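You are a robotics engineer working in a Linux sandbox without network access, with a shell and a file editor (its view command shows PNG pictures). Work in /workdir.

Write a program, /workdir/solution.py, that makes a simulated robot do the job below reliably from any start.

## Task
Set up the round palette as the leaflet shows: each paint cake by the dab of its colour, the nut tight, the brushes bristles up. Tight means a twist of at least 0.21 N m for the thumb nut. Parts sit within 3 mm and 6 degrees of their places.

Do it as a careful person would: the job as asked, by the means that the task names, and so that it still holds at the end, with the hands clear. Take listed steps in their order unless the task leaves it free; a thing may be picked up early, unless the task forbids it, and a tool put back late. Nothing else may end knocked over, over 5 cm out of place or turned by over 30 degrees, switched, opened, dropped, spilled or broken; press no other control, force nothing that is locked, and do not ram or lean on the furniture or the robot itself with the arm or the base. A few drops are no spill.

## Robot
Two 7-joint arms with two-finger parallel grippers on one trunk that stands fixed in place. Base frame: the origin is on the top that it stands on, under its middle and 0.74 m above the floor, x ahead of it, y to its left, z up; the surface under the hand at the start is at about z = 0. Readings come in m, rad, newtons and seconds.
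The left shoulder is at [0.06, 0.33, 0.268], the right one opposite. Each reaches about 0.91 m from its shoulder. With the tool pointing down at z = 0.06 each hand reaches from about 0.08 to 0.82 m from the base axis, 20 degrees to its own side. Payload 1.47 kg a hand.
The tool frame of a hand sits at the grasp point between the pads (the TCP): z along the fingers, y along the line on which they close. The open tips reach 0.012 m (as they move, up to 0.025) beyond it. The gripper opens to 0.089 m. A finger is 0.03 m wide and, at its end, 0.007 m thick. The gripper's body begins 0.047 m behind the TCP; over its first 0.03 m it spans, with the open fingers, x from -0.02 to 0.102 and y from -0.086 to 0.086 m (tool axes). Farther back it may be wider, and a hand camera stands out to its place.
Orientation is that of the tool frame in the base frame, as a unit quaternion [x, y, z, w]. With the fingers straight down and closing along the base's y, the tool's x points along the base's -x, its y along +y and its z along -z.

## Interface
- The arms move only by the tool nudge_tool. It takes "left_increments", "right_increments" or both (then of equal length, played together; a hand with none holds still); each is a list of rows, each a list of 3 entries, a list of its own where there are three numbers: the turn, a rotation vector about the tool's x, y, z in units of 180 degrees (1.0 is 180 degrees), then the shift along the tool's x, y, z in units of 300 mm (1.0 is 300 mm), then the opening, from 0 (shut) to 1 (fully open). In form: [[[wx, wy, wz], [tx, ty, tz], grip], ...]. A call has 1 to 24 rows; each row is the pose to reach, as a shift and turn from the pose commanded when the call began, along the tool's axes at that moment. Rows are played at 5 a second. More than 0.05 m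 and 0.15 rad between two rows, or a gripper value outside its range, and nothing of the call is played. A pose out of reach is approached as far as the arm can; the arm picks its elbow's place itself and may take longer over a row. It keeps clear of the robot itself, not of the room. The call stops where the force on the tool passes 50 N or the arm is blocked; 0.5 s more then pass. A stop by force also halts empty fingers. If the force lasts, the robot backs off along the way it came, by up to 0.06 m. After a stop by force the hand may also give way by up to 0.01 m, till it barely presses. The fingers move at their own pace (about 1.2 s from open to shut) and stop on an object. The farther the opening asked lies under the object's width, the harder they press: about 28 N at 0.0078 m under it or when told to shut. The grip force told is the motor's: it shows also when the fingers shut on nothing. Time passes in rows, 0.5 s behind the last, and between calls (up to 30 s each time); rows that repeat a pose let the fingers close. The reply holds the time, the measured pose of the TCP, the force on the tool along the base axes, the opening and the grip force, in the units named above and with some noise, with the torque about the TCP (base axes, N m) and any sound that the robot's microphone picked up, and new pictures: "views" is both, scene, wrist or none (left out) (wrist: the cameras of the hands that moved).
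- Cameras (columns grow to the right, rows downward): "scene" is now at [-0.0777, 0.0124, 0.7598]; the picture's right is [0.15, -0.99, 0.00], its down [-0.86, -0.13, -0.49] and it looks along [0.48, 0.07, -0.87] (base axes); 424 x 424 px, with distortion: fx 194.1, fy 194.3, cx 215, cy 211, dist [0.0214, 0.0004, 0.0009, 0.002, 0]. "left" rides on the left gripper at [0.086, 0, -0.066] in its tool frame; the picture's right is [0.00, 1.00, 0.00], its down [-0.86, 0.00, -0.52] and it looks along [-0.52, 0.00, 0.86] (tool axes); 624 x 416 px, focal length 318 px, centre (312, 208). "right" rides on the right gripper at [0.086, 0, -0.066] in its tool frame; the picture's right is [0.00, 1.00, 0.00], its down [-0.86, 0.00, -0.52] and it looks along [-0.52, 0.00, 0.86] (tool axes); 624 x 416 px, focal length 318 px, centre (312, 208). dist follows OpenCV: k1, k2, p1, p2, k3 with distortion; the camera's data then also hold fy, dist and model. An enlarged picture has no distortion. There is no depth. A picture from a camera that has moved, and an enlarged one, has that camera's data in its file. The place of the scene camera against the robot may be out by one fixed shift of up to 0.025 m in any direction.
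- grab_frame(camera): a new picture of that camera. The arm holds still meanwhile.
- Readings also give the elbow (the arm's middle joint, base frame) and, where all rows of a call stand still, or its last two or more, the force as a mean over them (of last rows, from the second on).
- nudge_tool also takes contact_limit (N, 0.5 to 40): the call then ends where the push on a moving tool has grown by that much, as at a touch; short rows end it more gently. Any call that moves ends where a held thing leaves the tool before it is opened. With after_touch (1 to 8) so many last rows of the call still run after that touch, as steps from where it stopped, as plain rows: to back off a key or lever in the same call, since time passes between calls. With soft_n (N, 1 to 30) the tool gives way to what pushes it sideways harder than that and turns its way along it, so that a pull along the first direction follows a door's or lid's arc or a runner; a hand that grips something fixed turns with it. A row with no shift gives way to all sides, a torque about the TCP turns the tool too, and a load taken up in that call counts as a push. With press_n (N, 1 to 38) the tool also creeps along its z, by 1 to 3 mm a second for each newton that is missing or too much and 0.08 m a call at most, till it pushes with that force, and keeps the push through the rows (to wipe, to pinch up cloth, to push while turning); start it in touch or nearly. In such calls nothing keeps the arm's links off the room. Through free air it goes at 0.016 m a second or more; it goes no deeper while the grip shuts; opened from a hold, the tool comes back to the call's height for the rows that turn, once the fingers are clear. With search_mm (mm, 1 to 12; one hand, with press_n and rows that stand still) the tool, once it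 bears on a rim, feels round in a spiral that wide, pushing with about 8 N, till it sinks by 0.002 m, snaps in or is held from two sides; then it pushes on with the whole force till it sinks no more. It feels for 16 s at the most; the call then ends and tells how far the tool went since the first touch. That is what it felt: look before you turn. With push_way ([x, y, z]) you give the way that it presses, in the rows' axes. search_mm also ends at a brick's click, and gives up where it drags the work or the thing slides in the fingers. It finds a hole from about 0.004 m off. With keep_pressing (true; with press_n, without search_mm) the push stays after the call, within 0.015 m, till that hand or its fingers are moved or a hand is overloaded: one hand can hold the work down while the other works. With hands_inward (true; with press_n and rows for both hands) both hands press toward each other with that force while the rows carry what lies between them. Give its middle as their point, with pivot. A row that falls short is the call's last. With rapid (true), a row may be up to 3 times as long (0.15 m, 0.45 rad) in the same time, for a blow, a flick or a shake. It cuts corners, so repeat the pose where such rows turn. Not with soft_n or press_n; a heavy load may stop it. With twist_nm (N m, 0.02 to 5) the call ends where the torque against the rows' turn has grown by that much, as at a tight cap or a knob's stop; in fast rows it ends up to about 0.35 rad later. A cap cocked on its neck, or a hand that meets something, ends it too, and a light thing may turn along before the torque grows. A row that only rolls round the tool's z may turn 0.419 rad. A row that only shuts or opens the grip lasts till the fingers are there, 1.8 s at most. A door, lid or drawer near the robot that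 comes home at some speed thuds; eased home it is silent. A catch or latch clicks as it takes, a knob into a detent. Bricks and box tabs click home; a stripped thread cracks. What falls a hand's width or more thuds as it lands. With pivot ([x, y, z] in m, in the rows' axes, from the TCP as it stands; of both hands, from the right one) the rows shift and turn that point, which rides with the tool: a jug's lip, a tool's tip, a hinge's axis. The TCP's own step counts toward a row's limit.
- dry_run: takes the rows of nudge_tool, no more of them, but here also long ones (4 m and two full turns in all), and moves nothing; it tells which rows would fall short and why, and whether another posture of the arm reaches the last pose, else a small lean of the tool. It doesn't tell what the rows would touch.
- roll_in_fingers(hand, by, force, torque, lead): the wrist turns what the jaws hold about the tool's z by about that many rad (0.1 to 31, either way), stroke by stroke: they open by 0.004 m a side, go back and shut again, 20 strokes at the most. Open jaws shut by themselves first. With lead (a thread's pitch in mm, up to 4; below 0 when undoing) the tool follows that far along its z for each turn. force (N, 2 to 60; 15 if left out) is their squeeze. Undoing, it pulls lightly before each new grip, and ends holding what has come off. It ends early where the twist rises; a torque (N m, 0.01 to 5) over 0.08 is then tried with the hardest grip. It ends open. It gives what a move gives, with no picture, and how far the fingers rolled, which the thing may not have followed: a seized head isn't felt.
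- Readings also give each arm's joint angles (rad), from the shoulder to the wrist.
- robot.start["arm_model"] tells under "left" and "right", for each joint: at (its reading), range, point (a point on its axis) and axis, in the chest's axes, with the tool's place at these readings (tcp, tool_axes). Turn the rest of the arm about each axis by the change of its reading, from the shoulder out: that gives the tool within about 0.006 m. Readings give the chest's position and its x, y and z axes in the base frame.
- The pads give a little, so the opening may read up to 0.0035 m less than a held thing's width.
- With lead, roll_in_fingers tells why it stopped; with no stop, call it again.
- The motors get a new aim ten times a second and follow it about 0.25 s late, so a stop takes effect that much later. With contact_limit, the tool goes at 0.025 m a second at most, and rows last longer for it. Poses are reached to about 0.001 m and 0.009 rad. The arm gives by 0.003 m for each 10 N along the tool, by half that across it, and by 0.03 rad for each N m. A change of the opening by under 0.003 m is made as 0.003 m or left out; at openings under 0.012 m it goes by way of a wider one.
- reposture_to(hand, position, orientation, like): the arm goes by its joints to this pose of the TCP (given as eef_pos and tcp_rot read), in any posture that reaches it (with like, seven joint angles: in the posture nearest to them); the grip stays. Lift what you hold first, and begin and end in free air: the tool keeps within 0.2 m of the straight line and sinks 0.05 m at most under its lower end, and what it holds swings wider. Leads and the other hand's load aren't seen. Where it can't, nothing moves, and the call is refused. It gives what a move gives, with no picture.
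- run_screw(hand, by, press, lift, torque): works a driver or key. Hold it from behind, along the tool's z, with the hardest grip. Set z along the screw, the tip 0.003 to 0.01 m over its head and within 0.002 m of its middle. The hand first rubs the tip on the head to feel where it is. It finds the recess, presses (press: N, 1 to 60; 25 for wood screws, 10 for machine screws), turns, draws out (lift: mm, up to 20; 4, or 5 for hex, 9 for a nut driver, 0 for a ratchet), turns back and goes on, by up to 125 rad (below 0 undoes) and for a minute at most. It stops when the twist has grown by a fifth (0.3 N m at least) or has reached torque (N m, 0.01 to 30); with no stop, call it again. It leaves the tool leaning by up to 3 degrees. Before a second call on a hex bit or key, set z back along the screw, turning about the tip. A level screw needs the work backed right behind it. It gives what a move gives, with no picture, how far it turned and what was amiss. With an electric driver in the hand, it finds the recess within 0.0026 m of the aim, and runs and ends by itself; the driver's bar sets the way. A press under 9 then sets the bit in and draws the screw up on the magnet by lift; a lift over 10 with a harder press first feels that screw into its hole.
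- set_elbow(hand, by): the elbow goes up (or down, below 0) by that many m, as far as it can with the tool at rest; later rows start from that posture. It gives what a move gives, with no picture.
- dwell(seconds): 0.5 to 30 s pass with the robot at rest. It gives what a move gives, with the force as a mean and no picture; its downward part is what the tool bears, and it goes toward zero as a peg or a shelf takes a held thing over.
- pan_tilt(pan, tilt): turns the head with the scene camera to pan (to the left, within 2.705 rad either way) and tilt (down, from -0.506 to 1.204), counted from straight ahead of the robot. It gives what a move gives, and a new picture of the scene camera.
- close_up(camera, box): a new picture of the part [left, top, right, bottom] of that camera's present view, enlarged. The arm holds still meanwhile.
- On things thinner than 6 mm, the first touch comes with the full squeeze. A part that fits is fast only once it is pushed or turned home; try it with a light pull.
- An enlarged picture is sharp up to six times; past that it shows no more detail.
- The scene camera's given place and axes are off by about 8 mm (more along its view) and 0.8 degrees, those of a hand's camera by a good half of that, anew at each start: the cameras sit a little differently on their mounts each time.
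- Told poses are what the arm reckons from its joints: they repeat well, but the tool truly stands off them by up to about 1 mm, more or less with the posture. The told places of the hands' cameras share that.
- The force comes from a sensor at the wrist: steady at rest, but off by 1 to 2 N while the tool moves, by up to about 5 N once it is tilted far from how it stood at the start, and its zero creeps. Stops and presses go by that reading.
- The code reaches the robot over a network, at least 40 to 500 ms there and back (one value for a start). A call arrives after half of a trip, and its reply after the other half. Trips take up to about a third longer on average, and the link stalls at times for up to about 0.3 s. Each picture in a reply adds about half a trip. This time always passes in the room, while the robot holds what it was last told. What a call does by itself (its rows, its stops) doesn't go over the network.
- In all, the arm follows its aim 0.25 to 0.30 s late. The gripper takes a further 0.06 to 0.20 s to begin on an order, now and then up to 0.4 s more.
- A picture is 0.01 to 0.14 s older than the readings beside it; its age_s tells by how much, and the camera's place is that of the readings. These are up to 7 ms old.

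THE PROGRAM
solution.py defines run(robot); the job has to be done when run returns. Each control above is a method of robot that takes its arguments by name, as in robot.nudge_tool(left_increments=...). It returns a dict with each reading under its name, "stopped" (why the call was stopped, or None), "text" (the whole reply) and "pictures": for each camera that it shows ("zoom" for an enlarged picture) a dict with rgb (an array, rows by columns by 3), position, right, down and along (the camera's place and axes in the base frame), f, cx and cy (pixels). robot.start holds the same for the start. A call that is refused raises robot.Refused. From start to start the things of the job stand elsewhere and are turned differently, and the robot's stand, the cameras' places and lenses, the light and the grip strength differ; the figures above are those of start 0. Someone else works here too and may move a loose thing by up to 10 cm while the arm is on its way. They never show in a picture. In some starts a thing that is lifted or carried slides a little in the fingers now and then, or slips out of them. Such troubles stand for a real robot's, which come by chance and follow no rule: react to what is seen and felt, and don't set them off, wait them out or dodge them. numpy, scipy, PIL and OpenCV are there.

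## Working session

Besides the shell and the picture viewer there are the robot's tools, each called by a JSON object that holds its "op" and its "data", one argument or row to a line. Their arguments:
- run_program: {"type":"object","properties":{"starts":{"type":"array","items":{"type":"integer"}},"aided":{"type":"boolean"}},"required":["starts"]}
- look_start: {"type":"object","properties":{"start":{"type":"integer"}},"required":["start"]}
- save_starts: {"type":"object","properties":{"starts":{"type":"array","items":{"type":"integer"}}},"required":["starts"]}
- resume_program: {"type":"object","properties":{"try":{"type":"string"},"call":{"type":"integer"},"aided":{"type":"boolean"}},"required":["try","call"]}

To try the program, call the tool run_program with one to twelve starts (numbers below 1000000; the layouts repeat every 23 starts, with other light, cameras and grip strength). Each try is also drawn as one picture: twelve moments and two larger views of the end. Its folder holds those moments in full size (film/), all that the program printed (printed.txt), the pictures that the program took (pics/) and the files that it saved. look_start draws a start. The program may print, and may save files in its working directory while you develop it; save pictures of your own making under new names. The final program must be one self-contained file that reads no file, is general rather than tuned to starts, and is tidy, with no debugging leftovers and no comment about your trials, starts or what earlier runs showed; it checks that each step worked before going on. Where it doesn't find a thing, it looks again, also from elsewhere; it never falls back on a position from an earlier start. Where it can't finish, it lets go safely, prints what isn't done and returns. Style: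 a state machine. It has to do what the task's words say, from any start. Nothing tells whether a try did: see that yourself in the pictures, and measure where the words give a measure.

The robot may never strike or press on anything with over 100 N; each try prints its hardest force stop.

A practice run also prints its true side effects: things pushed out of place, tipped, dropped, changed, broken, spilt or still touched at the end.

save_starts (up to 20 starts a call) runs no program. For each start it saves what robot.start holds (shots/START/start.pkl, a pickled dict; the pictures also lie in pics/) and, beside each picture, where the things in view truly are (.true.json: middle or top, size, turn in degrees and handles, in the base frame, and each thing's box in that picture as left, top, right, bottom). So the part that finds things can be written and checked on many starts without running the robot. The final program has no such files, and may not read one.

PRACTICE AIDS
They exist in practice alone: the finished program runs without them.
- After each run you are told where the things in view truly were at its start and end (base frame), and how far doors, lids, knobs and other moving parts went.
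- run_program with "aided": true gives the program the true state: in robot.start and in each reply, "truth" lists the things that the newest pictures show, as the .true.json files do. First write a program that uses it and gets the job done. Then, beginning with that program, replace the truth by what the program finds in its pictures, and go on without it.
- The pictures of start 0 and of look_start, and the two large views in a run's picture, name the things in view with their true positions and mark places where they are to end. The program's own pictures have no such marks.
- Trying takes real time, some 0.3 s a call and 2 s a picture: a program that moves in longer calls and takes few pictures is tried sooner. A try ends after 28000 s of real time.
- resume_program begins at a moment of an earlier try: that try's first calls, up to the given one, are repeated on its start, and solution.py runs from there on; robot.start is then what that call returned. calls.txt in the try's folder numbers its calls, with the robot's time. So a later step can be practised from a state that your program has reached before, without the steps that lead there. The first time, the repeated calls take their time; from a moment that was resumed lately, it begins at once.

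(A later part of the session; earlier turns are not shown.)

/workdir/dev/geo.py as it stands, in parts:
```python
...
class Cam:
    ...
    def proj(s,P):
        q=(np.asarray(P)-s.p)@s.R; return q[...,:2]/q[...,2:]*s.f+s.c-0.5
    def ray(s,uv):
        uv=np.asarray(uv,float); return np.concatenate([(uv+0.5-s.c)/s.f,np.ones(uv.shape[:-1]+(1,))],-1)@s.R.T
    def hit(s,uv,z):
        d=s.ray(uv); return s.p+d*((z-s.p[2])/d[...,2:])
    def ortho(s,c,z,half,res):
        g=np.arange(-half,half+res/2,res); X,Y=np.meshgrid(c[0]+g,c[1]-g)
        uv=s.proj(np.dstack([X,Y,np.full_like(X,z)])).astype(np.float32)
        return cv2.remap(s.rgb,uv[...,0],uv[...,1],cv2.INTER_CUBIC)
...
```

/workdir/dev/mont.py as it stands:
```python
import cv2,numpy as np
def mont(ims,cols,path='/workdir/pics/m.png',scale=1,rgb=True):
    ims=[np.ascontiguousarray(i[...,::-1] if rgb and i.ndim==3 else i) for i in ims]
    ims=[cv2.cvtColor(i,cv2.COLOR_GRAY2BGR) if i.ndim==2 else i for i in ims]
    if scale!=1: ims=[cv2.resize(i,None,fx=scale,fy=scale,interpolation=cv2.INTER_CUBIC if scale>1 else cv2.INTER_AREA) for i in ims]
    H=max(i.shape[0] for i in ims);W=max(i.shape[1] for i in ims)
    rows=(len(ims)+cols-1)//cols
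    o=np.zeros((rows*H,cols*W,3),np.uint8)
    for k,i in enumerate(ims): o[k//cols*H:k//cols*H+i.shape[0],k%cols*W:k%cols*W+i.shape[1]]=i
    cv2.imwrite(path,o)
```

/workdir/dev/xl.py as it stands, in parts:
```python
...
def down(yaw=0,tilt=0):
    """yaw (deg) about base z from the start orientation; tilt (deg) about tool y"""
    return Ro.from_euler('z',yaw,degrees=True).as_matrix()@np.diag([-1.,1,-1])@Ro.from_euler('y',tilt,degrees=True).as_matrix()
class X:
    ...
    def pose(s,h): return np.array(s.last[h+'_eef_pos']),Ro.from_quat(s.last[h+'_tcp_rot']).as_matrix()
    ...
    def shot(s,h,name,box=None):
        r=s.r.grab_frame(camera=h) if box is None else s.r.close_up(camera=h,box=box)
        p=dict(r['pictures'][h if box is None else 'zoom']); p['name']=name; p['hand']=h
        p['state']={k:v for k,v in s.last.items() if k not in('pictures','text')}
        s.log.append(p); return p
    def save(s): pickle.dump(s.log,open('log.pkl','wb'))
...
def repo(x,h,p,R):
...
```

View /workdir/pics/m.png

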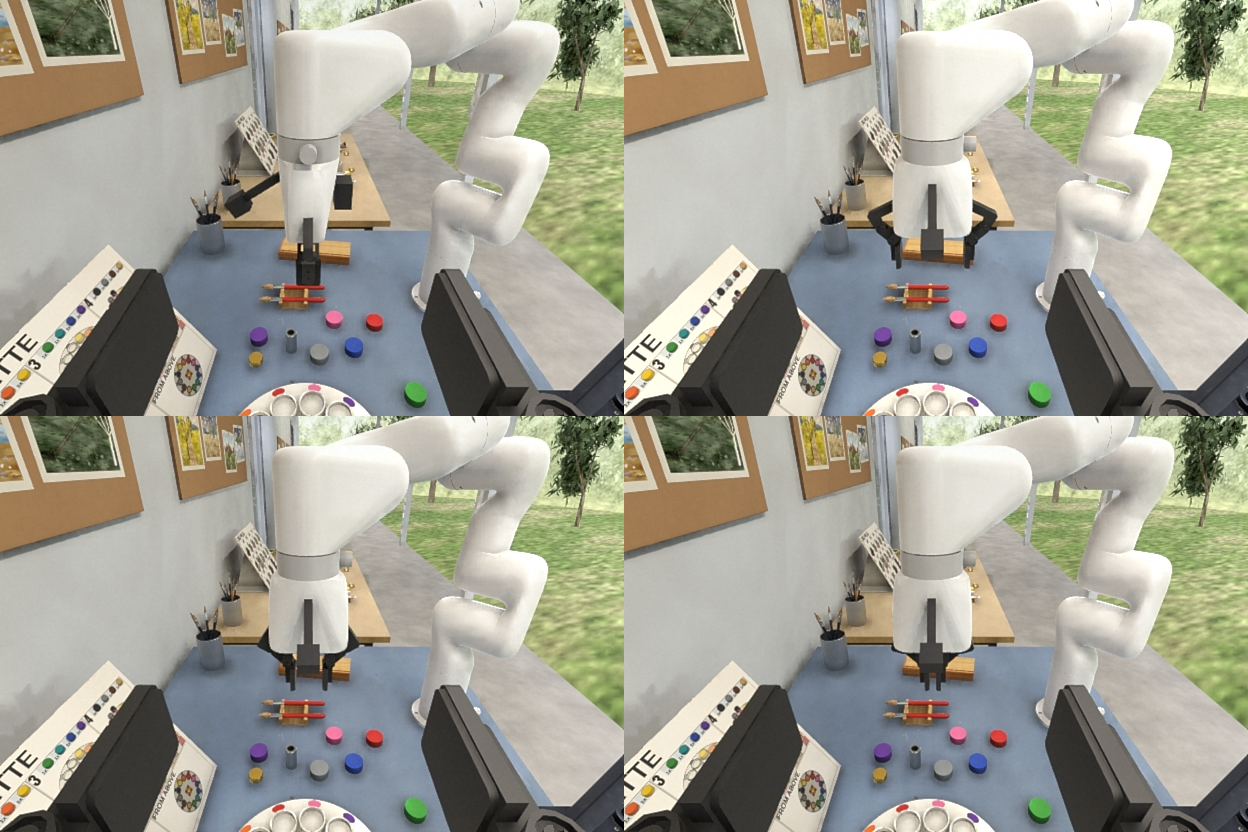

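```bash
cd /workdir; cat > /tmp/e.py <<'E'
import sys;sys.path.insert(0,'dev')
from geo import *; from mont import *; import pickle
L=pickle.load(open('runs/006_start0/log.pkl','rb'))
ims=[]
for l in L[:3]:
    c=Cam(l); res=0.0005
    X,Z=np.meshgrid(np.arange(-0.12,0.12,res),np.arange(0.33,-0.04,-res))
    uv=c.proj(np.dstack([0.38+X,-0.1+0*X,0.3+Z])).astype(np.float32)
    o=cv2.remap(c.rgb,uv[...,0],uv[...,1],cv2.INTER_CUBIC)
    for a in np.arange(-0.1,0.11,0.02):
        for b in np.arange(-0.02,0.33,0.02):
            cv2.circle(o,(int(round((a+0.12)/res)),int(round((0.33-b)/res))),4 if abs(a)<1e-6 and abs(b/0.1-round(b/0.1))<1e-6 else 1,(255,0,0),-1)
    ims.append(o)
mont(ims,3)
L=pickle.load(open('runs/005_start0/log.pkl','rb'))
def tri(obs):
    A=np.zeros((3,3));b=np.zeros(3)
    for c,uv in obs:
        d=c.ray(uv); d/=np.linalg.norm(d); M=np.eye(3)-np.outer(d,d); A+=M; b+=M@c.p
    return np.linalg.solve(A,b)
c=Cam(L[12]); o=np.array([1248,832])
a=c.hit(np.array([1558,1149])-o,0); b=c.hit(np.array([1442,1133])-o,0); print('leaflet foot',a,b,c.hit(np.array([1590,1030])-o,0))
d=c.ray(np.array([1431,979])-o); print('top',c.p+d*(a[1]-c.p[1])/d[1])
print('wall',c.hit(np.array([1440,1100])-o,0))
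c=Cam(L[11]); o=np.array([624,832])
for uv in [(938,1090),(947,835),(905,1112),(960,1060),(935,1150),(906,1135),(961,1135)]:
    d=c.ray(np.array(uv)-o); print(uv,c.p+d*(0-c.p[0])/d[0])
import json
p=pickle.load(open('shots/0/start.pkl','rb'))['pictures']['scene'];c=Cam(p)
r=json.load(open('runs/003_start0/pics/002_zoom.json'));r['rgb']=None;c=Cam(r)
print('front edge',c.hit(np.array([[68,664],[716,735]])/2,0))
E
python3 /tmp/e.py
```

```text
leaflet foot [0.5758 0.232  0.    ] [0.7699 0.2378 0.    ] [ 0.5714 -0.1605  0.    ]
top [0.7334 0.232  0.2658]
wall [0.8146 0.1645 0.    ]
(938, 1090) [0.     0.0058 0.1035]
(947, 835) [0.     0.0152 0.4712]
(905, 1112) [ 0.     -0.0571  0.0422]
(960, 1060) [0.     0.0418 0.168 ]
(935, 1150) [ 0.      0.0005 -0.0347]
(906, 1135) [-0.     -0.0574 -0.0129]
(961, 1135) [0.     0.0491 0.0152]
front edge [[ 0.5841  0.2365  0.    ]
 [ 0.5868 -0.1898  0.    ]]
```

View /workdir/pics/m.png

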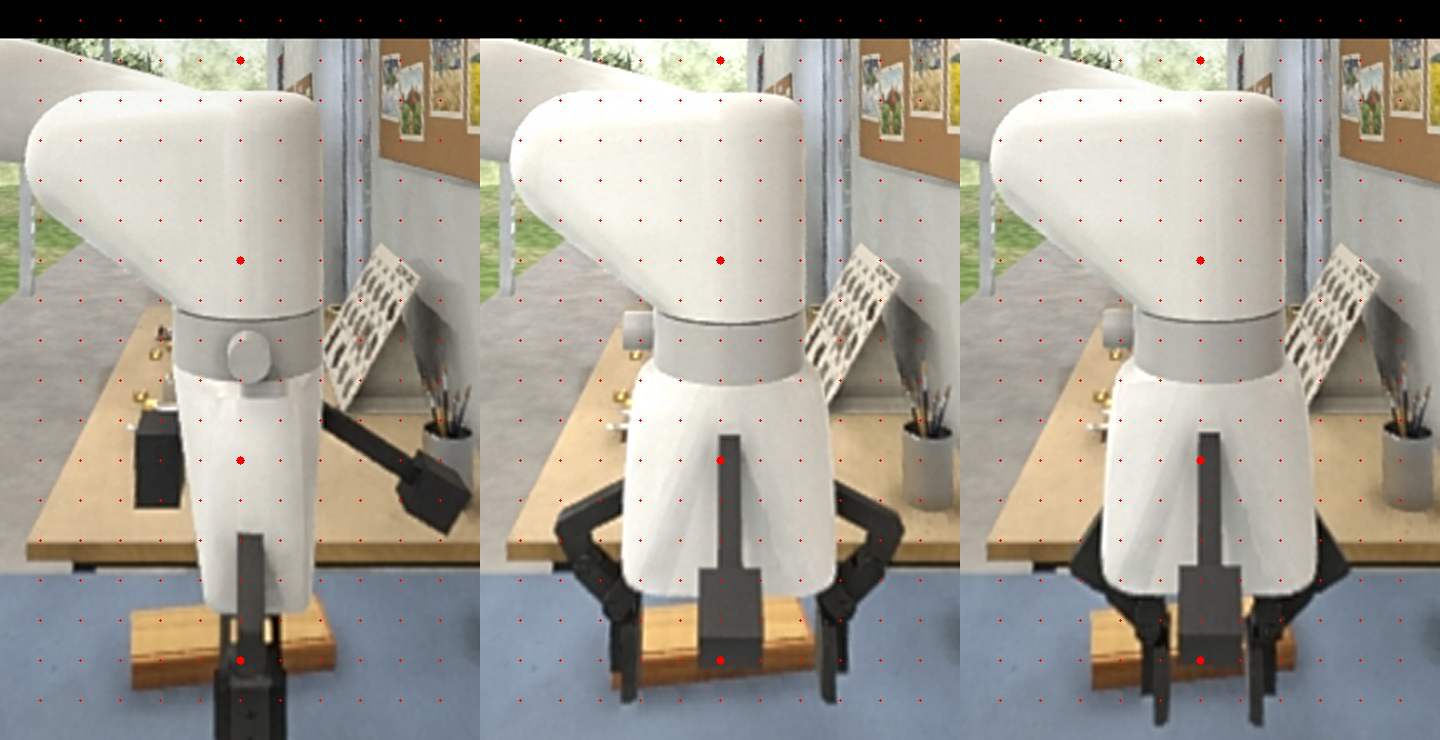

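```bash
cd /workdir; cat >> dev/xl.py <<'E'
def tip(w): return 0.012-0.042+np.sqrt(0.055**2-(w/2-0.0089)**2)
class Y(X):
    def __init__(s,robot):
        super().__init__(robot); s.cmd={h:s.pose(h) for h in('left','right')}
    def say(s,h,tag=''):
        p1,R1=s.pose(h); p,R=s.cmd[h]
        print(tag,h[0],'t',s.last['time_s'],'at',p1,'err',np.round((p1-p)*1000,1),'F',s.last[h+'_wrist_force'],'T',s.last[h+'_wrist_torque'],'w',s.last[h+'_width'],s.last[h+'_gripper_force'],(s.last['stopped'] or '')[:150],[l for l in s.last['text'].split('\n') if 'sound' in l or 'heard' in l])
    def to(s,h,p,R):
        repo(s,h,p,R); s.cmd[h]=(np.array(p,float),R)
    def mv(s,h,p=None,R=None,w=None,step=0.04,rstep=0.14,hold=0,tag='',**kw):
        if w is not None: s.grip[h]=min(1,w/0.0888)
        p0,R0=s.cmd[h]
        p=p0 if p is None else np.array(p,float); R=R0 if R is None else R
        d=R0.T@(p-p0); wv=Ro.from_matrix(R0.T@R).as_rotvec()
        n=min(24-hold,max(1,int(np.ceil(max(np.linalg.norm(d)/step,np.linalg.norm(wv)/rstep)))))
        rows=[[(wv*k/n/np.pi).tolist(),(d*k/n/0.3).tolist(),s.grip[h]] for k in range(1,n+1)]; rows+=[rows[-1]]*hold
        s.last=s.r.nudge_tool(**{h+'_increments':rows},**kw)
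        s.cmd[h]=(p,R); s.say(h,tag)
        if s.last['stopped'] or 'press_n' in kw or 'soft_n' in kw: s.cmd[h]=s.pose(h)
        return s.last
    def up(s,h,dz,**kw): return s.mv(h,s.cmd[h][0]+[0,0,dz],**kw)
E
cat > solution.py <<'E'
import sys,time; sys.path.insert(0,'/workdir/dev')
from xl import *
D=np.array([0.3885,0.0335]); YAW=-8.25
def run(robot):
    x=Y(robot); h='right'
    x.to('left',[0.35,0.5,0.35],down(180))
    R=down(180); c=[0.324,-0.257]
    x.to(h,c+[0.11],R); x.mv(h,w=0.055); x.shot(h,'look')
    x.mv(h,c+[0.008+tip(0.038)],contact_limit=5); x.shot(h,'pre'); x.mv(h,w=0.03,hold=1); x.up(h,0.06); x.shot(h,'held'); x.shot(h,'heldz',[208,170,416,309])
    a=np.radians(YAW-90); er=np.array([np.cos(a),np.sin(a)]); et=np.array([-er[1],er[0]]); W=D+0.0935*er
    R=down(180+YAW); z0=0.012+0.008+tip(0.038)
    x.to(h,np.r_[W,z0+0.11],R); x.shot(h,'high')
    x.mv(h,np.r_[W,z0+0.05],R); x.shot(h,'mid')
    x.mv(h,np.r_[W,z0+0.02],R); x.shot(h,'low')
    for o in [0*er,er,-er,et,-et,2*er,-2*er,2*et,-2*et]:
        x.mv(h,np.r_[W+o*0.001,z0+0.015],R)
        x.mv(h,np.r_[W+o*0.001,z0-0.003],R,contact_limit=4,step=0.002,tag=f'OFF {o}')
        x.up(h,0.015)
    x.mv(h,np.r_[W,z0+0.015],R); x.mv(h,np.r_[W,z0-0.003],R,contact_limit=4,step=0.002); x.mv(h,w=0.046); x.up(h,0.1); x.shot(h,'done')
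    x.to(h,[0.35,-0.35,0.3],down(180))
    # plate
    h='left'; P=np.array([0.489,0.334]); R=down(180+8,31); x.mv(h,w=0.075)
    def tool(c,R,w): return np.array(c)-R[:,2]*tip(w)
    x.to(h,tool(np.r_[P,0.08],R,0.056),R); x.shot(h,'plook')
    x.mv(h,tool(np.r_[P,0.0095],R,0.056),R,contact_limit=5); x.mv(h,w=0.045,hold=1); x.up(h,0.13); x.shot(h,'pheld')
    R=down(180+YAW-90,31)
    x.to(h,tool(np.r_[D,0.0095+0.11],R,0.056),R); x.shot(h,'phover')
    x.mv(h,tool(np.r_[D,0.0095+0.075],R,0.056),R,contact_limit=5,step=0.002,tag='PLATE'); x.shot(h,'pon')
    x.mv(h,tool(np.r_[D,0.0095+0.009],R,0.056),R,contact_limit=8,step=0.004,tag='PLATE'); x.shot(h,'pdown')
    x.mv(h,w=0.066); x.up(h,0.12); x.shot(h,'pdone')
    x.save()
E
```

```text
(no output)
```

{"op": "run_program", "data": {
  "starts": [0]
}}

```text
start 0: the program ran to its end; ended at 91 s after 65 calls; force stops 0; side effects: none; picture: runs/007_start0/film.png
truly, at the start (base frame, m): palette dish middle [0.388, 0.033, 0.05], turned -98.0 degrees; yellow paint cake middle [0.39, 0.241, 0.01], turned 20.0 degrees; orange paint cake middle [0.125, 0.108, 0.01], turned -143.0 degrees; red paint cake middle [0.234, -0.248, 0.01], turned 59.0 degrees; pink paint cake middle [0.324, -0.257, 0.01], turned -90.0 degrees; purple paint cake middle [0.489, -0.209, 0.01], turned -101.0 degrees; blue paint cake middle [0.288, -0.182, 0.01], turned -101.0 degrees; teal paint cake middle [0.375, 0.304, 0.01], turned 174.0 degrees; green paint cake middle [0.189, -0.081, 0.01], turned -164.0 degrees; beige paint cake middle [0.201, 0.273, 0.01], turned -155.0 degrees; brown paint cake middle [0.283, 0.315, 0.01], turned -99.0 degrees; grey paint cake middle [0.36, -0.165, 0.01], turned -113.0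 degrees; black paint cake middle [0.196, 0.174, 0.01], turned -94.0 degrees; brush plate middle [0.571, 0.357, 0.007], turned -165.0 degrees; brush plate middle [0.489, 0.334, 0.007], turned -82.0 degrees; spacer sleeve middle [0.418, -0.185, 0.025], turned 86.0 degrees
truly, at the end (base frame, m): palette dish middle [0.388, 0.033, 0.05], turned -98.0 degrees; yellow paint cake middle [0.39, 0.241, 0.01], turned 20.0 degrees; orange paint cake middle [0.125, 0.108, 0.01], turned -143.0 degrees; red paint cake middle [0.234, -0.248, 0.01], turned 59.0 degrees; pink paint cake middle [0.374, -0.062, 0.022], turned -96.0 degrees; purple paint cake middle [0.489, -0.209, 0.01], turned -101.0 degrees; blue paint cake middle [0.288, -0.182, 0.01], turned -101.0 degrees; teal paint cake middle [0.375, 0.304, 0.01], turned 174.0 degrees; green paint cake middle [0.189, -0.081, 0.01], turned -164.0 degrees; beige paint cake middle [0.201, 0.273, 0.01], turned -155.0 degrees; brown paint cake middle [0.283, 0.315, 0.01], turned -99.0 degrees; grey paint cake middle [0.36, -0.165, 0.01], turned -113.0 degrees; black paint cake middle [0.196, 0.174, 0.01], turned -94.0 degrees; brush plate middle [0.571, 0.357, 0.007], turned -165.0 degrees; brush plate middle [0.388, 0.033, 0.019], turned 172.0 degrees; spacer sleeve middle [0.418, -0.185, 0.025], turned 86.0 degrees
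now lies on the row's line, as far along as t []
 r t 56.3 at [ 0.3735 -0.0583  0.0639] err [-0.8  1.2  0.1] F [-0.1, -0.1, -0.4] T [0.0, -0.02, -0.01] w 0.0381 24.7  []
 r t 57.2 at [ 0.375  -0.0584  0.0589] err [-0.1  0.6 -0.2] F [0.0, -0.4, -0.5] T [0.03, -0.01, -0.01] w 0.0381 24.1  []
 r t 59.1 at [ 0.3744 -0.0584  0.0505] err [-0.7  0.6  9.4] F [-0.5, -0.4, 0.7] T [-0.06, 0.0, 0.01] w 0.0381 24.5 stopped in row 7 (right hand): the force on the tool changed by as much as was asked; the commanded pose now lies on the row's line, as far along as t []
 r t 60.2 at [ 0.3745 -0.0583  0.0507] err [0.1 0.1 0.2] F [-0.3, -0.1, -0.2] T [0.01, -0.04, 0.0] w 0.0466 0.1  []
 r t 61.7 at [ 0.3751 -0.0574  0.1512] err [0.7 1.  0.7] F [-0.3, 0.2, 0.2] T [-0.03, -0.04, -0.01] w 0.0466 0.1  []
repo right dt 2.3 dq 0.91 [-0.0683 -0.6532 -0.      2.4059 -0.      1.389  -0.0684] e 0.0000 [-0.068, -0.656, 0.0, 2.407, -0.002, 1.388, -0.065] [-0.2  0.2  0.5] 0.0035 None fk [ 0.0692 -0.5558 -0.1062]
 l t 65.3 at [0.3496 0.4996 0.3498] err [-0.4 -0.4 -0.2] F [0.0, 0.0, 0.0] T [0.0, 0.0, 0.0] w 0.0747 0.0  []
repo left dt 2.8 dq 1.64 [-0.9581 -0.1277  0.9892  2.8447 -0.0366 -0.1655  0.2338] e 0.0000 [-0.934, -0.12, 0.963, 2.843, -0.031, -0.162, 0.223] [-0.1952 -0.2534 -0.3951] 0.0054 None fk [ 0.0798  0.3367 -0.3593]
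 l t 71.8 at [0.4784 0.3323 0.0277] err [ 0.4 -0.2 -0.3] F [-0.1, -0.4, -0.7] T [0.03, -0.03, 0.06] w 0.0747 0.2  []
 l t 73.5 at [0.4784 0.3324 0.028 ] err [ 0.4 -0.1  0. ] F [-0.1, -0.1, -0.3] T [0.0, -0.06, 0.05] w 0.0559 27.8  []
 l t 75.5 at [0.4777 0.3317 0.1582] err [-0.3 -0.8  0.2] F [0.1, -0.1, -0.8] T [-0.01, -0.01, 0.03] w 0.0559 27.8  []
repo left dt 2.9 dq 1.41 [ 0.5451 -0.0638 -0.      2.4773  0.8456  0.6862 -1.8289] e 0.0000 [0.527, -0.061, 0.019, 2.473, 0.841, 0.688, -1.826] [ 0.5054 -0.598   0.1049] 0.0053 None fk [ 0.0595 -0.0526  0.0365]
PLATE l t 82.8 at [0.3895 0.0445 0.1027] err [-0.6  0.  -0.3] F [-2.2, 0.2, 1.2] T [-0.01, 0.08, -0.06] w 0.0559 27.7  []
PLATE l t 87.4 at [0.3896 0.0443 0.0395] err [-0.5 -0.2  2.5] F [-0.8, 0.5, 0.7] T [-0.01, 0.05, -0.04] w 0.0559 27.5 stopped in row 17 (left hand): the force on the tool changed by as much as was asked; the commanded pose now lies on the row's line, as far along as t []
 l t 88.9 at [0.39   0.0444 0.0396] err [0.4 0.1 0.1] F [0.3, 0.4, 0.4] T [-0.01, -0.01, -0.03] w 0.0662 0.0  []
 l t 90.3 at [0.3903 0.0451 0.1601] err [0.7 0.8 0.6] F [0.1, 0.1, 0.2] T [0.01, -0.03, -0.04] w 0.0662 0.1  []
```

```bash
cd /workdir; grep 'OFF' runs/007_start0/printed.txt | cut -c1-150;  head -8 runs/007_start0/printed.txt | cut -c1-150; python3 -c "
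import sys;sys.path.insert(0,'dev')
from mont import *
import pickle
L=pickle.load(open('runs/007_start0/log.pkl','rb'))
mont([l['rgb'] for l in L if l['name'] not in ('pre','pheld')],3)
"
```

```text
OFF [-0. -0.] r t 25.3 at [ 0.3746 -0.0592  0.0495] err [-0.5 -0.2  8.4] F [-0.2, 0.0, -0.4] T [0.0, -0.02, -0.01] w 0.0381 24.5 stopped in row 7 (rig
OFF [-0.1435 -0.9897] r t 29.1 at [ 0.375  -0.0601  0.0487] err [ 0.1 -0.1  7.6] F [-0.2, 0.0, -0.3] T [-0.02, 0.03, 0.0] w 0.0381 24.3 stopped in row
OFF [0.1435 0.9897] r t 32.9 at [ 0.3758 -0.0576  0.0513] err [ 0.6  0.4 10.2] F [0.1, -0.4, 0.6] T [0.0, 0.03, 0.0] w 0.0381 24.8 stopped in row 7 (r
OFF [ 0.9897 -0.1435] r t 36.5 at [ 0.3753 -0.0593  0.0498] err [-0.8 -0.1  8.7] F [-0.3, -0.2, -0.7] T [0.02, -0.04, 0.0] w 0.0381 24.4 stopped in ro
OFF [-0.9897  0.1435] r t 40.4 at [ 0.3741 -0.0592  0.0491] err [ 0.  -0.3  8. ] F [-0.3, -0.4, -0.3] T [-0.05, -0.04, 0.0] w 0.0381 24.9 stopped in r
OFF [-0.287  -1.9793] r t 44.3 at [ 0.375  -0.0605  0.0485] err [0.2 0.5 7.4] F [-0.4, -0.2, -0.3] T [-0.02, 0.03, 0.0] w 0.0381 24.3 stopped in row 8
OFF [0.287  1.9793] r t 47.9 at [ 0.3758 -0.0568  0.0511] err [ 0.4  0.3 10. ] F [0.0, 0.4, 0.0] T [-0.03, -0.02, 0.0] w 0.0381 24.1 stopped in row 6 
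OFF [ 1.9793 -0.287 ] r t 51.5 at [ 0.3762 -0.06    0.0504] err [-0.9 -0.7  9.3] F [-0.5, -0.4, 0.0] T [0.0, -0.01, 0.0] w 0.0381 23.9 stopped in row 
OFF [-1.9793  0.287 ] r t 55.4 at [ 0.3743 -0.0595  0.0488] err [ 1.2 -0.8  7.7] F [0.0, -2.4, 1.2] T [-0.08, -0.02, 0.0] w 0.0381 24.7 stopped in row
repo left dt 3.1 dq 1.89 [-0.5304 -0.4782 -0.      2.1441  0.      1.4756 -0.5303] e 0.0000 [-0.51, -0.48, -0.016, 2.147, -0.009, 1.475, -0.522] [-0.5
repo right dt 4.1 dq 2.72 [ 0.2706 -0.5043  0.      2.8796 -0.      0.7664  0.2705] e 0.0000 [0.255, -0.501, 0.017, 2.878, 0.014, 0.768, 0.258] [-0.3 
 r t 8.6 at [ 0.3238 -0.2566  0.1098] err [-0.2  0.4 -0.2] F [0.1, 0.2, 0.0] T [-0.03, 0.02, 0.0] w 0.0548 0.1  []
 r t 12.6 at [ 0.3236 -0.2573  0.0319] err [-0.4 -0.3 -0.2] F [0.3, 0.1, 0.3] T [-0.02, 0.04, 0.0] w 0.0548 0.0  []
 r t 15.2 at [ 0.324  -0.2572  0.0322] err [ 0.  -0.2  0.1] F [-0.1, -0.2, 0.1] T [0.02, -0.01, -0.01] w 0.0381 24.3  []
 r t 16.2 at [ 0.324  -0.257   0.0922] err [0.  0.  0.1] F [0.1, 0.0, -0.1] T [-0.01, 0.0, -0.01] w 0.0381 24.7  []
repo right dt 2.9 dq 0.60 [ 0.7109 -0.0809  0.      2.3581 -0.      0.8645  0.8548] e 0.0000 [0.675, -0.08, 0.03, 2.358, 0.007, 0.866, 0.843] [ 0.3166
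 r t 21.1 at [ 0.3749 -0.0588  0.0947] err [-0.2  0.2  0.6] F [-0.1, -0.1, -0.7] T [0.01, -0.02, 0.0] w 0.0381 24.7  []
```

View /workdir/pics/m.png

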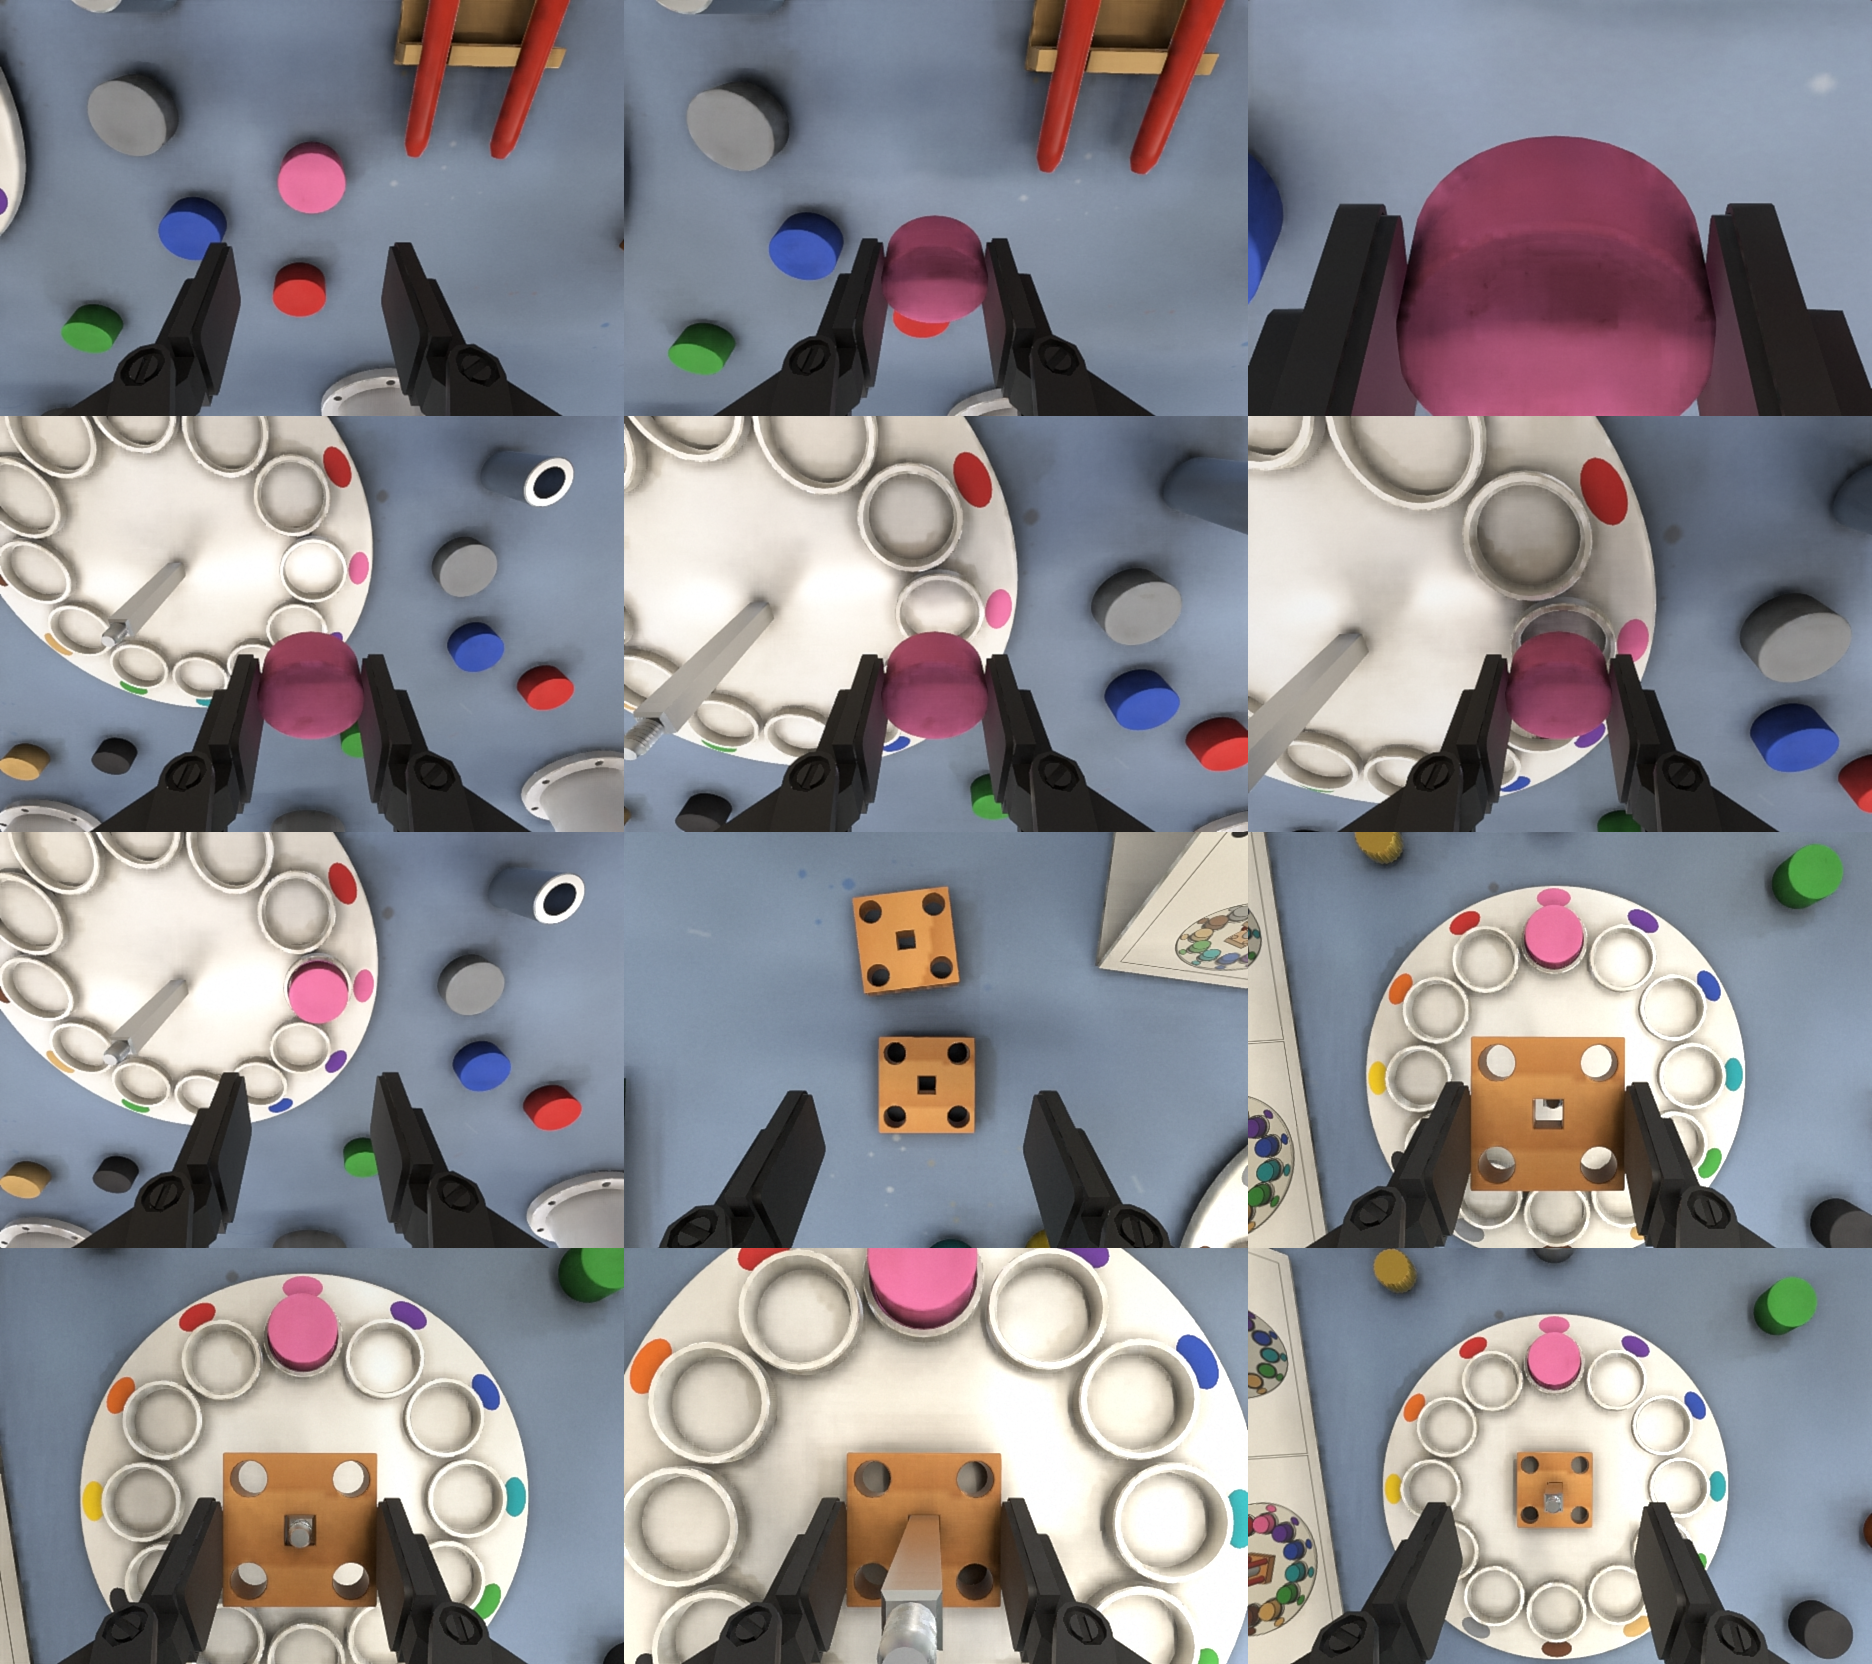

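```bash
cd /workdir; grep -m1 -o 'stopped in row 7.*' runs/007_start0/printed.txt; cat > /tmp/f.py <<'E'
import sys;sys.path.insert(0,'dev')
from geo import *; from mont import *; import pickle
x=np.load('dev/corr0.npy')
L=pickle.load(open('runs/004_start0/log.pkl','rb')); L7=pickle.load(open('runs/007_start0/log.pkl','rb'))
V=[L[6],L[1],L[3],L[9],L7[4],L7[5],L7[6]]
th=x[8]+np.radians(-60); wc=x[6:8]+0.095*np.array([np.cos(th),np.sin(th)])
def grid(o,half,res,step=0.005):
    o=o.copy(); n=int(half/step)
    for k in range(-n,n+1):
        q=int(round((half+k*step)/res))
        for j in range(-n,n+1):
            w=int(round((half+j*step)/res)); cv2.circle(o,(q,w),1 if (k or j) else 3,(0,160,0),-1)
    for r in (0.020,0.0225): cv2.circle(o,(int(half/res),)*2,int(r/res),(255,0,0),1)
    return o
ims=[grid(Cam(v,x[:6]).ortho(wc,z,0.032,0.0002),0.032,0.0002) for z in (0.017,0.020,0.023) for v in (V[0],V[1],V[2],V[4],V[6])]
mont(ims,5)
E
python3 /tmp/f.py
```

```text
stopped in row 7 (right hand): the force on the tool changed by as much as was asked; the commanded pose now lies on the row's line, as far along as t []
```

View /workdir/pics/m.png

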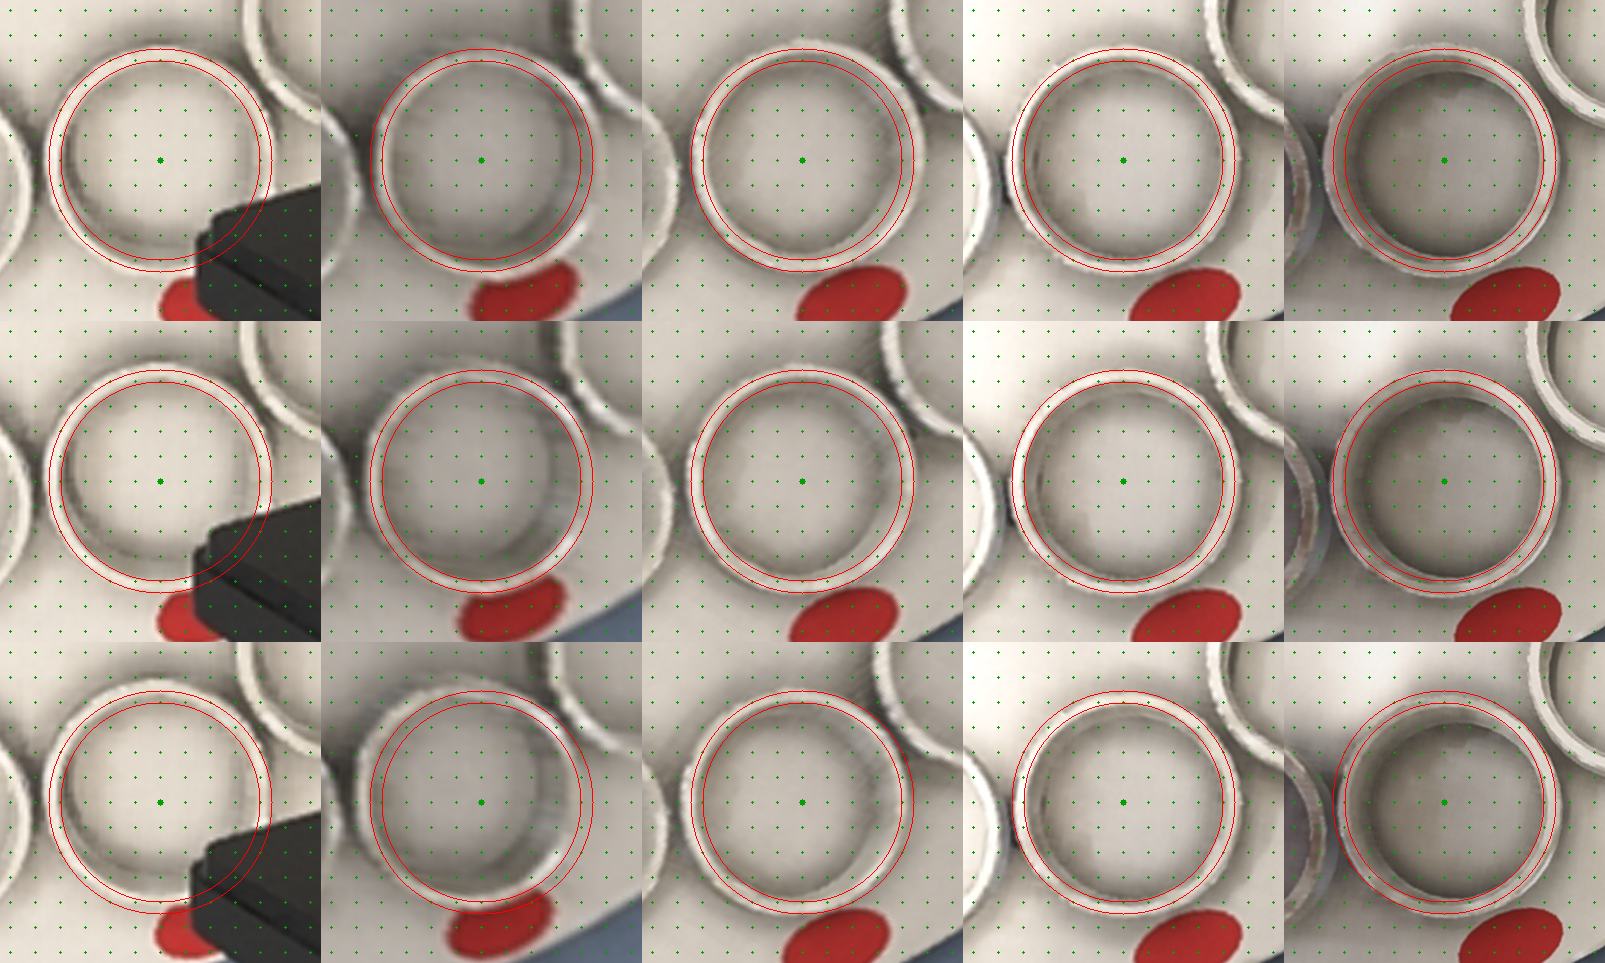

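```bash
cd /workdir; cat > solution.py <<'E'
import sys,time; sys.path.insert(0,'/workdir/dev')
from xl import *
D=np.array([0.3885,0.0335]); YAW=-8.25
def tool(c,R,w): return np.array(c)-R[:,2]*tip(w)
def plate(x,P,yaw,z):
    h='left'; R=down(yaw,31); x.mv(h,w=0.075)
    x.to(h,tool(np.r_[P,0.14],R,0.056),R); x.up(h,-0.11)
    x.mv(h,tool(np.r_[P,0.0095],R,0.056),R,contact_limit=5); x.mv(h,w=0.045,hold=1); x.up(h,0.13)
    R=down(180+YAW-90,31)
    x.to(h,tool(np.r_[D,0.0095+0.11],R,0.056),R)
    x.mv(h,tool(np.r_[D,0.0095+z-0.003],R,0.056),R,contact_limit=8,step=0.003,tag='PLATE')
    x.mv(h,w=0.066); x.up(h,0.12); x.shot(h,'pdone'); x.to('left',[0.35,0.4,0.3],down(180))
def run(robot):
    x=Y(robot); h='right'
    x.to('left',[0.35,0.5,0.35],down(180))
    R=down(180); c=[0.324,-0.257]
    x.to(h,c+[0.11],R); x.mv(h,w=0.055)
    x.mv(h,c+[0.008+tip(0.038)],contact_limit=5); x.mv(h,w=0.03,hold=1); x.up(h,0.06)
    a=np.radians(YAW-90); er=np.array([np.cos(a),np.sin(a)]); et=np.array([-er[1],er[0]]); W=D+0.095*er
    R=down(180+YAW); z0=0.012+0.008+tip(0.038)
    for o in [0*er,er,-er,et,-et,2*er,2*et,0*er]:
        x.to(h,np.r_[W+o*0.001,z0+0.02],R)
        x.mv(h,np.r_[W+o*0.001,z0-0.003],R,contact_limit=10,step=0.002,tag=f'OFF {o}')
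        if not o.any(): print(x.last['stopped'])
        x.up(h,0.015)
    x.to(h,np.r_[W,z0+0.02],R); x.mv(h,np.r_[W,z0-0.003],R,contact_limit=10,step=0.002); x.mv(h,w=0.046); x.up(h,0.1)
    x.to(h,[0.35,-0.3,0.3],down(180))
    plate(x,[0.489,0.334],188,0.012)
    R=down(180); c=[0.4186,-0.1847]; x.mv(h,w=0.04)
    x.to(h,c+[0.14],R); x.shot(h,'slook'); x.mv(h,c+[0.028+0.025],contact_limit=5); x.mv(h,w=0.014,hold=1); x.up(h,0.13)
    x.to(h,np.r_[D,0.17],R); x.shot(h,'shover'); x.mv(h,np.r_[D,0.026+0.053-0.003],contact_limit=8,step=0.004,tag='SLEEVE'); x.mv(h,w=0.035); x.up(h,0.1)
    x.to(h,[0.35,-0.3,0.3],down(180))
    plate(x,[0.571,0.357],195-90,0.076)
    R=down(90); c=[0.4878,-0.1507]; x.mv(h,w=0.04)
    x.to(h,c+[0.14],R); x.shot(h,'nlook'); x.mv(h,c+[0.004+0.025],contact_limit=5); x.mv(h,w=0.018,hold=1); x.up(h,0.13)
    R=down(180); x.to(h,np.r_[D,0.15],R); x.shot(h,'nhover'); x.mv(h,np.r_[D,0.09+0.029],contact_limit=4,step=0.002,tag='NUT'); x.shot(h,'non')
    for k in range(2):
        x.last=robot.roll_in_fingers(hand=h,by=31,force=15,torque=0.3,lead=1.25); print([l for l in x.last['text'].split('\n') if not l.startswith('left')]); x.shot(h,'rolled')
    x.save()
E
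```

```text
(no output)
```

{"op": "run_program", "data": {
  "starts": [0]
}}

```text
start 0: the program ran to its end; ended at 281 s after 85 calls; force stops 0; side effects: none; picture: runs/008_start0/film.png
truly, at the start (base frame, m): palette dish middle [0.388, 0.033, 0.05], turned -98.0 degrees; yellow paint cake middle [0.39, 0.241, 0.01], turned 20.0 degrees; orange paint cake middle [0.125, 0.108, 0.01], turned -143.0 degrees; red paint cake middle [0.234, -0.248, 0.01], turned 59.0 degrees; pink paint cake middle [0.324, -0.257, 0.01], turned -90.0 degrees; purple paint cake middle [0.489, -0.209, 0.01], turned -101.0 degrees; blue paint cake middle [0.288, -0.182, 0.01], turned -101.0 degrees; teal paint cake middle [0.375, 0.304, 0.01], turned 174.0 degrees; green paint cake middle [0.189, -0.081, 0.01], turned -164.0 degrees; beige paint cake middle [0.201, 0.273, 0.01], turned -155.0 degrees; brown paint cake middle [0.283, 0.315, 0.01], turned -99.0 degrees; grey paint cake middle [0.36, -0.165, 0.01], turned -113.0 degrees; black paint cake middle [0.196, 0.174, 0.01], turned -94.0 degrees; brush plate middle [0.571, 0.357, 0.007], turned -165.0 degrees; brush plate middle [0.489, 0.334, 0.007], turned -82.0 degrees; spacer sleeve middle [0.418, -0.185, 0.025], turned 86.0 degrees
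truly, at the end (base frame, m): palette dish middle [0.388, 0.033, 0.05], turned -98.0 degrees; yellow paint cake middle [0.39, 0.241, 0.01], turned 20.0 degrees; orange paint cake middle [0.125, 0.108, 0.01], turned -143.0 degrees; red paint cake middle [0.234, -0.248, 0.01], turned 59.0 degrees; pink paint cake middle [0.374, -0.061, 0.022], turned -98.0 degrees; purple paint cake middle [0.489, -0.209, 0.01], turned -101.0 degrees; blue paint cake middle [0.288, -0.182, 0.01], turned -101.0 degrees; teal paint cake middle [0.375, 0.304, 0.01], turned 174.0 degrees; green paint cake middle [0.189, -0.081, 0.01], turned -164.0 degrees; beige paint cake middle [0.201, 0.273, 0.01], turned -155.0 degrees; brown paint cake middle [0.283, 0.315, 0.01], turned -99.0 degrees; grey paint cake middle [0.36, -0.165, 0.01], turned -113.0 degrees; black paint cake middle [0.196, 0.174, 0.01], turned -94.0 degrees; brush plate middle [0.388, 0.033, 0.083], turned 172.0 degrees; brush plate middle [0.388, 0.033, 0.019], turned 172.0 degrees; spacer sleeve middle [0.388, 0.033, 0.051], turned 86.0 degrees
 2.7 dq 1.37 [-0.237  -0.6245 -0.      2.3879  0.      1.3781 -0.2369] e 0.0000 [-0.253, -0.627, 0.012, 2.391, 0.005, 1.375, -0.237] [-0.3  0.2 -0.3] 0.0066 None fk [ 0.1438  0.3027 -0.0592]
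 r t 138.0 at [ 0.3499 -0.3001  0.3   ] err [-0.1 -0.1  0. ] F [-0.2, 0.2, -0.3] T [-0.04, -0.02, 0.01] w 0.04 0.0  []
repo right dt 3.1 dq 1.87 [ 0.3972  0.093  -0.      2.1992 -0.      0.8495  1.968 ] e 0.0000 [0.325, 0.098, 0.073, 2.194, -0.012, 0.855, 1.979] [ 0.7  0.1 -0.1] 0.0042 None fk [-0.3209 -0.5139 -0.5416]
 r t 146.4 at [ 0.4875 -0.1511  0.0287] err [-0.3 -0.4 -0.3] F [-0.3, 0.1, 0.2] T [-0.02, -0.03, 0.01] w 0.04 0.1  []
 r t 148.1 at [ 0.4876 -0.1511  0.029 ] err [-0.2 -0.4  0. ] F [-0.4, 0.2, 0.3] T [-0.03, -0.03, 0.01] w 0.0278 24.5  []
 r t 149.5 at [ 0.4871 -0.1503  0.1588] err [-0.7  0.4 -0.2] F [0.1, -0.5, -0.8] T [0.05, 0.01, 0.0] w 0.0278 24.1  []
repo right dt 2.3 dq 1.14 [ 0.8365  0.1564 -0.      2.0858 -0.      0.8995  0.8364] e 0.0000 [0.791, 0.161, 0.047, 2.082, -0.01, 0.902, 0.848] [-0.1  0.5 -0.4] 0.0049 None fk [ 0.4498 -0.3166 -0.483 ]
NUT r t 155.4 at [0.3882 0.0333 0.1265] err [-0.3 -0.2  7.5] F [-0.5, -0.1, 0.2] T [-0.03, -0.05, 0.0] w 0.0278 24.5 stopped in row 14 (right hand): the force on the tool changed by as much as was asked; the commanded pose now lies on the row's line, as far along as  []
['time_s: 219.0', 'right_eef_pos: [0.3877, 0.0334, 0.124]', 'right_tcp_rot: [-0.573, 0.82, 0.002, 0.003]', 'right_wrist_force: [-0.1, -0.2, -0.2]', 'right_mean force: [-0.15, -0.32, -0.03]', 'right_wrist_torque: [0.01, 0.0, 0.0]', 'right_width: 0.0414', 'right_gripper_force: 0.1', 'right_joint angles: [0.768, 0.194, 0.07, 2.124, -0.014, 0.82, 2.768]', 'right_elbow: [0.1351, -0.253, 0.5461]', 'chest position: [0.0001, -0.0, 0.2679]', 'chest axes: [[1.0, 0.0, 0.0], [0.0, 1.0, 0.0], [0.0, 0.0, 1.0]]', 'head pan, tilt: [0.148, 1.059]', 'fingers rolled: 17.628', 'strokes: 7']
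['time_s: 281.1', 'right_eef_pos: [0.3876, 0.0334, 0.1201]', 'right_tcp_rot: [-0.57, 0.822, -0.004, 0.006]', 'right_wrist_force: [0.0, -0.4, -0.4]', 'right_mean force: [-0.01, -0.36, -0.36]', 'right_wrist_torque: [0.05, 0.02, 0.0]', 'right_width: 0.0414', 'right_gripper_force: 0.0', 'right_joint angles: [0.737, 0.197, 0.108, 2.131, -0.044, 0.803, 2.8]', 'right_elbow: [0.1371, -0.253, 0.5449]', 'chest position: [0.0001, -0.0, 0.2679]', 'chest axes: [[1.0, 0.0, 0.0], [0.0, 1.0, 0.0], [0.0, 0.0, 1.0]]', 'head pan, tilt: [0.148, 1.059]', 'fingers rolled: 15.708', 'strokes: 6']
```

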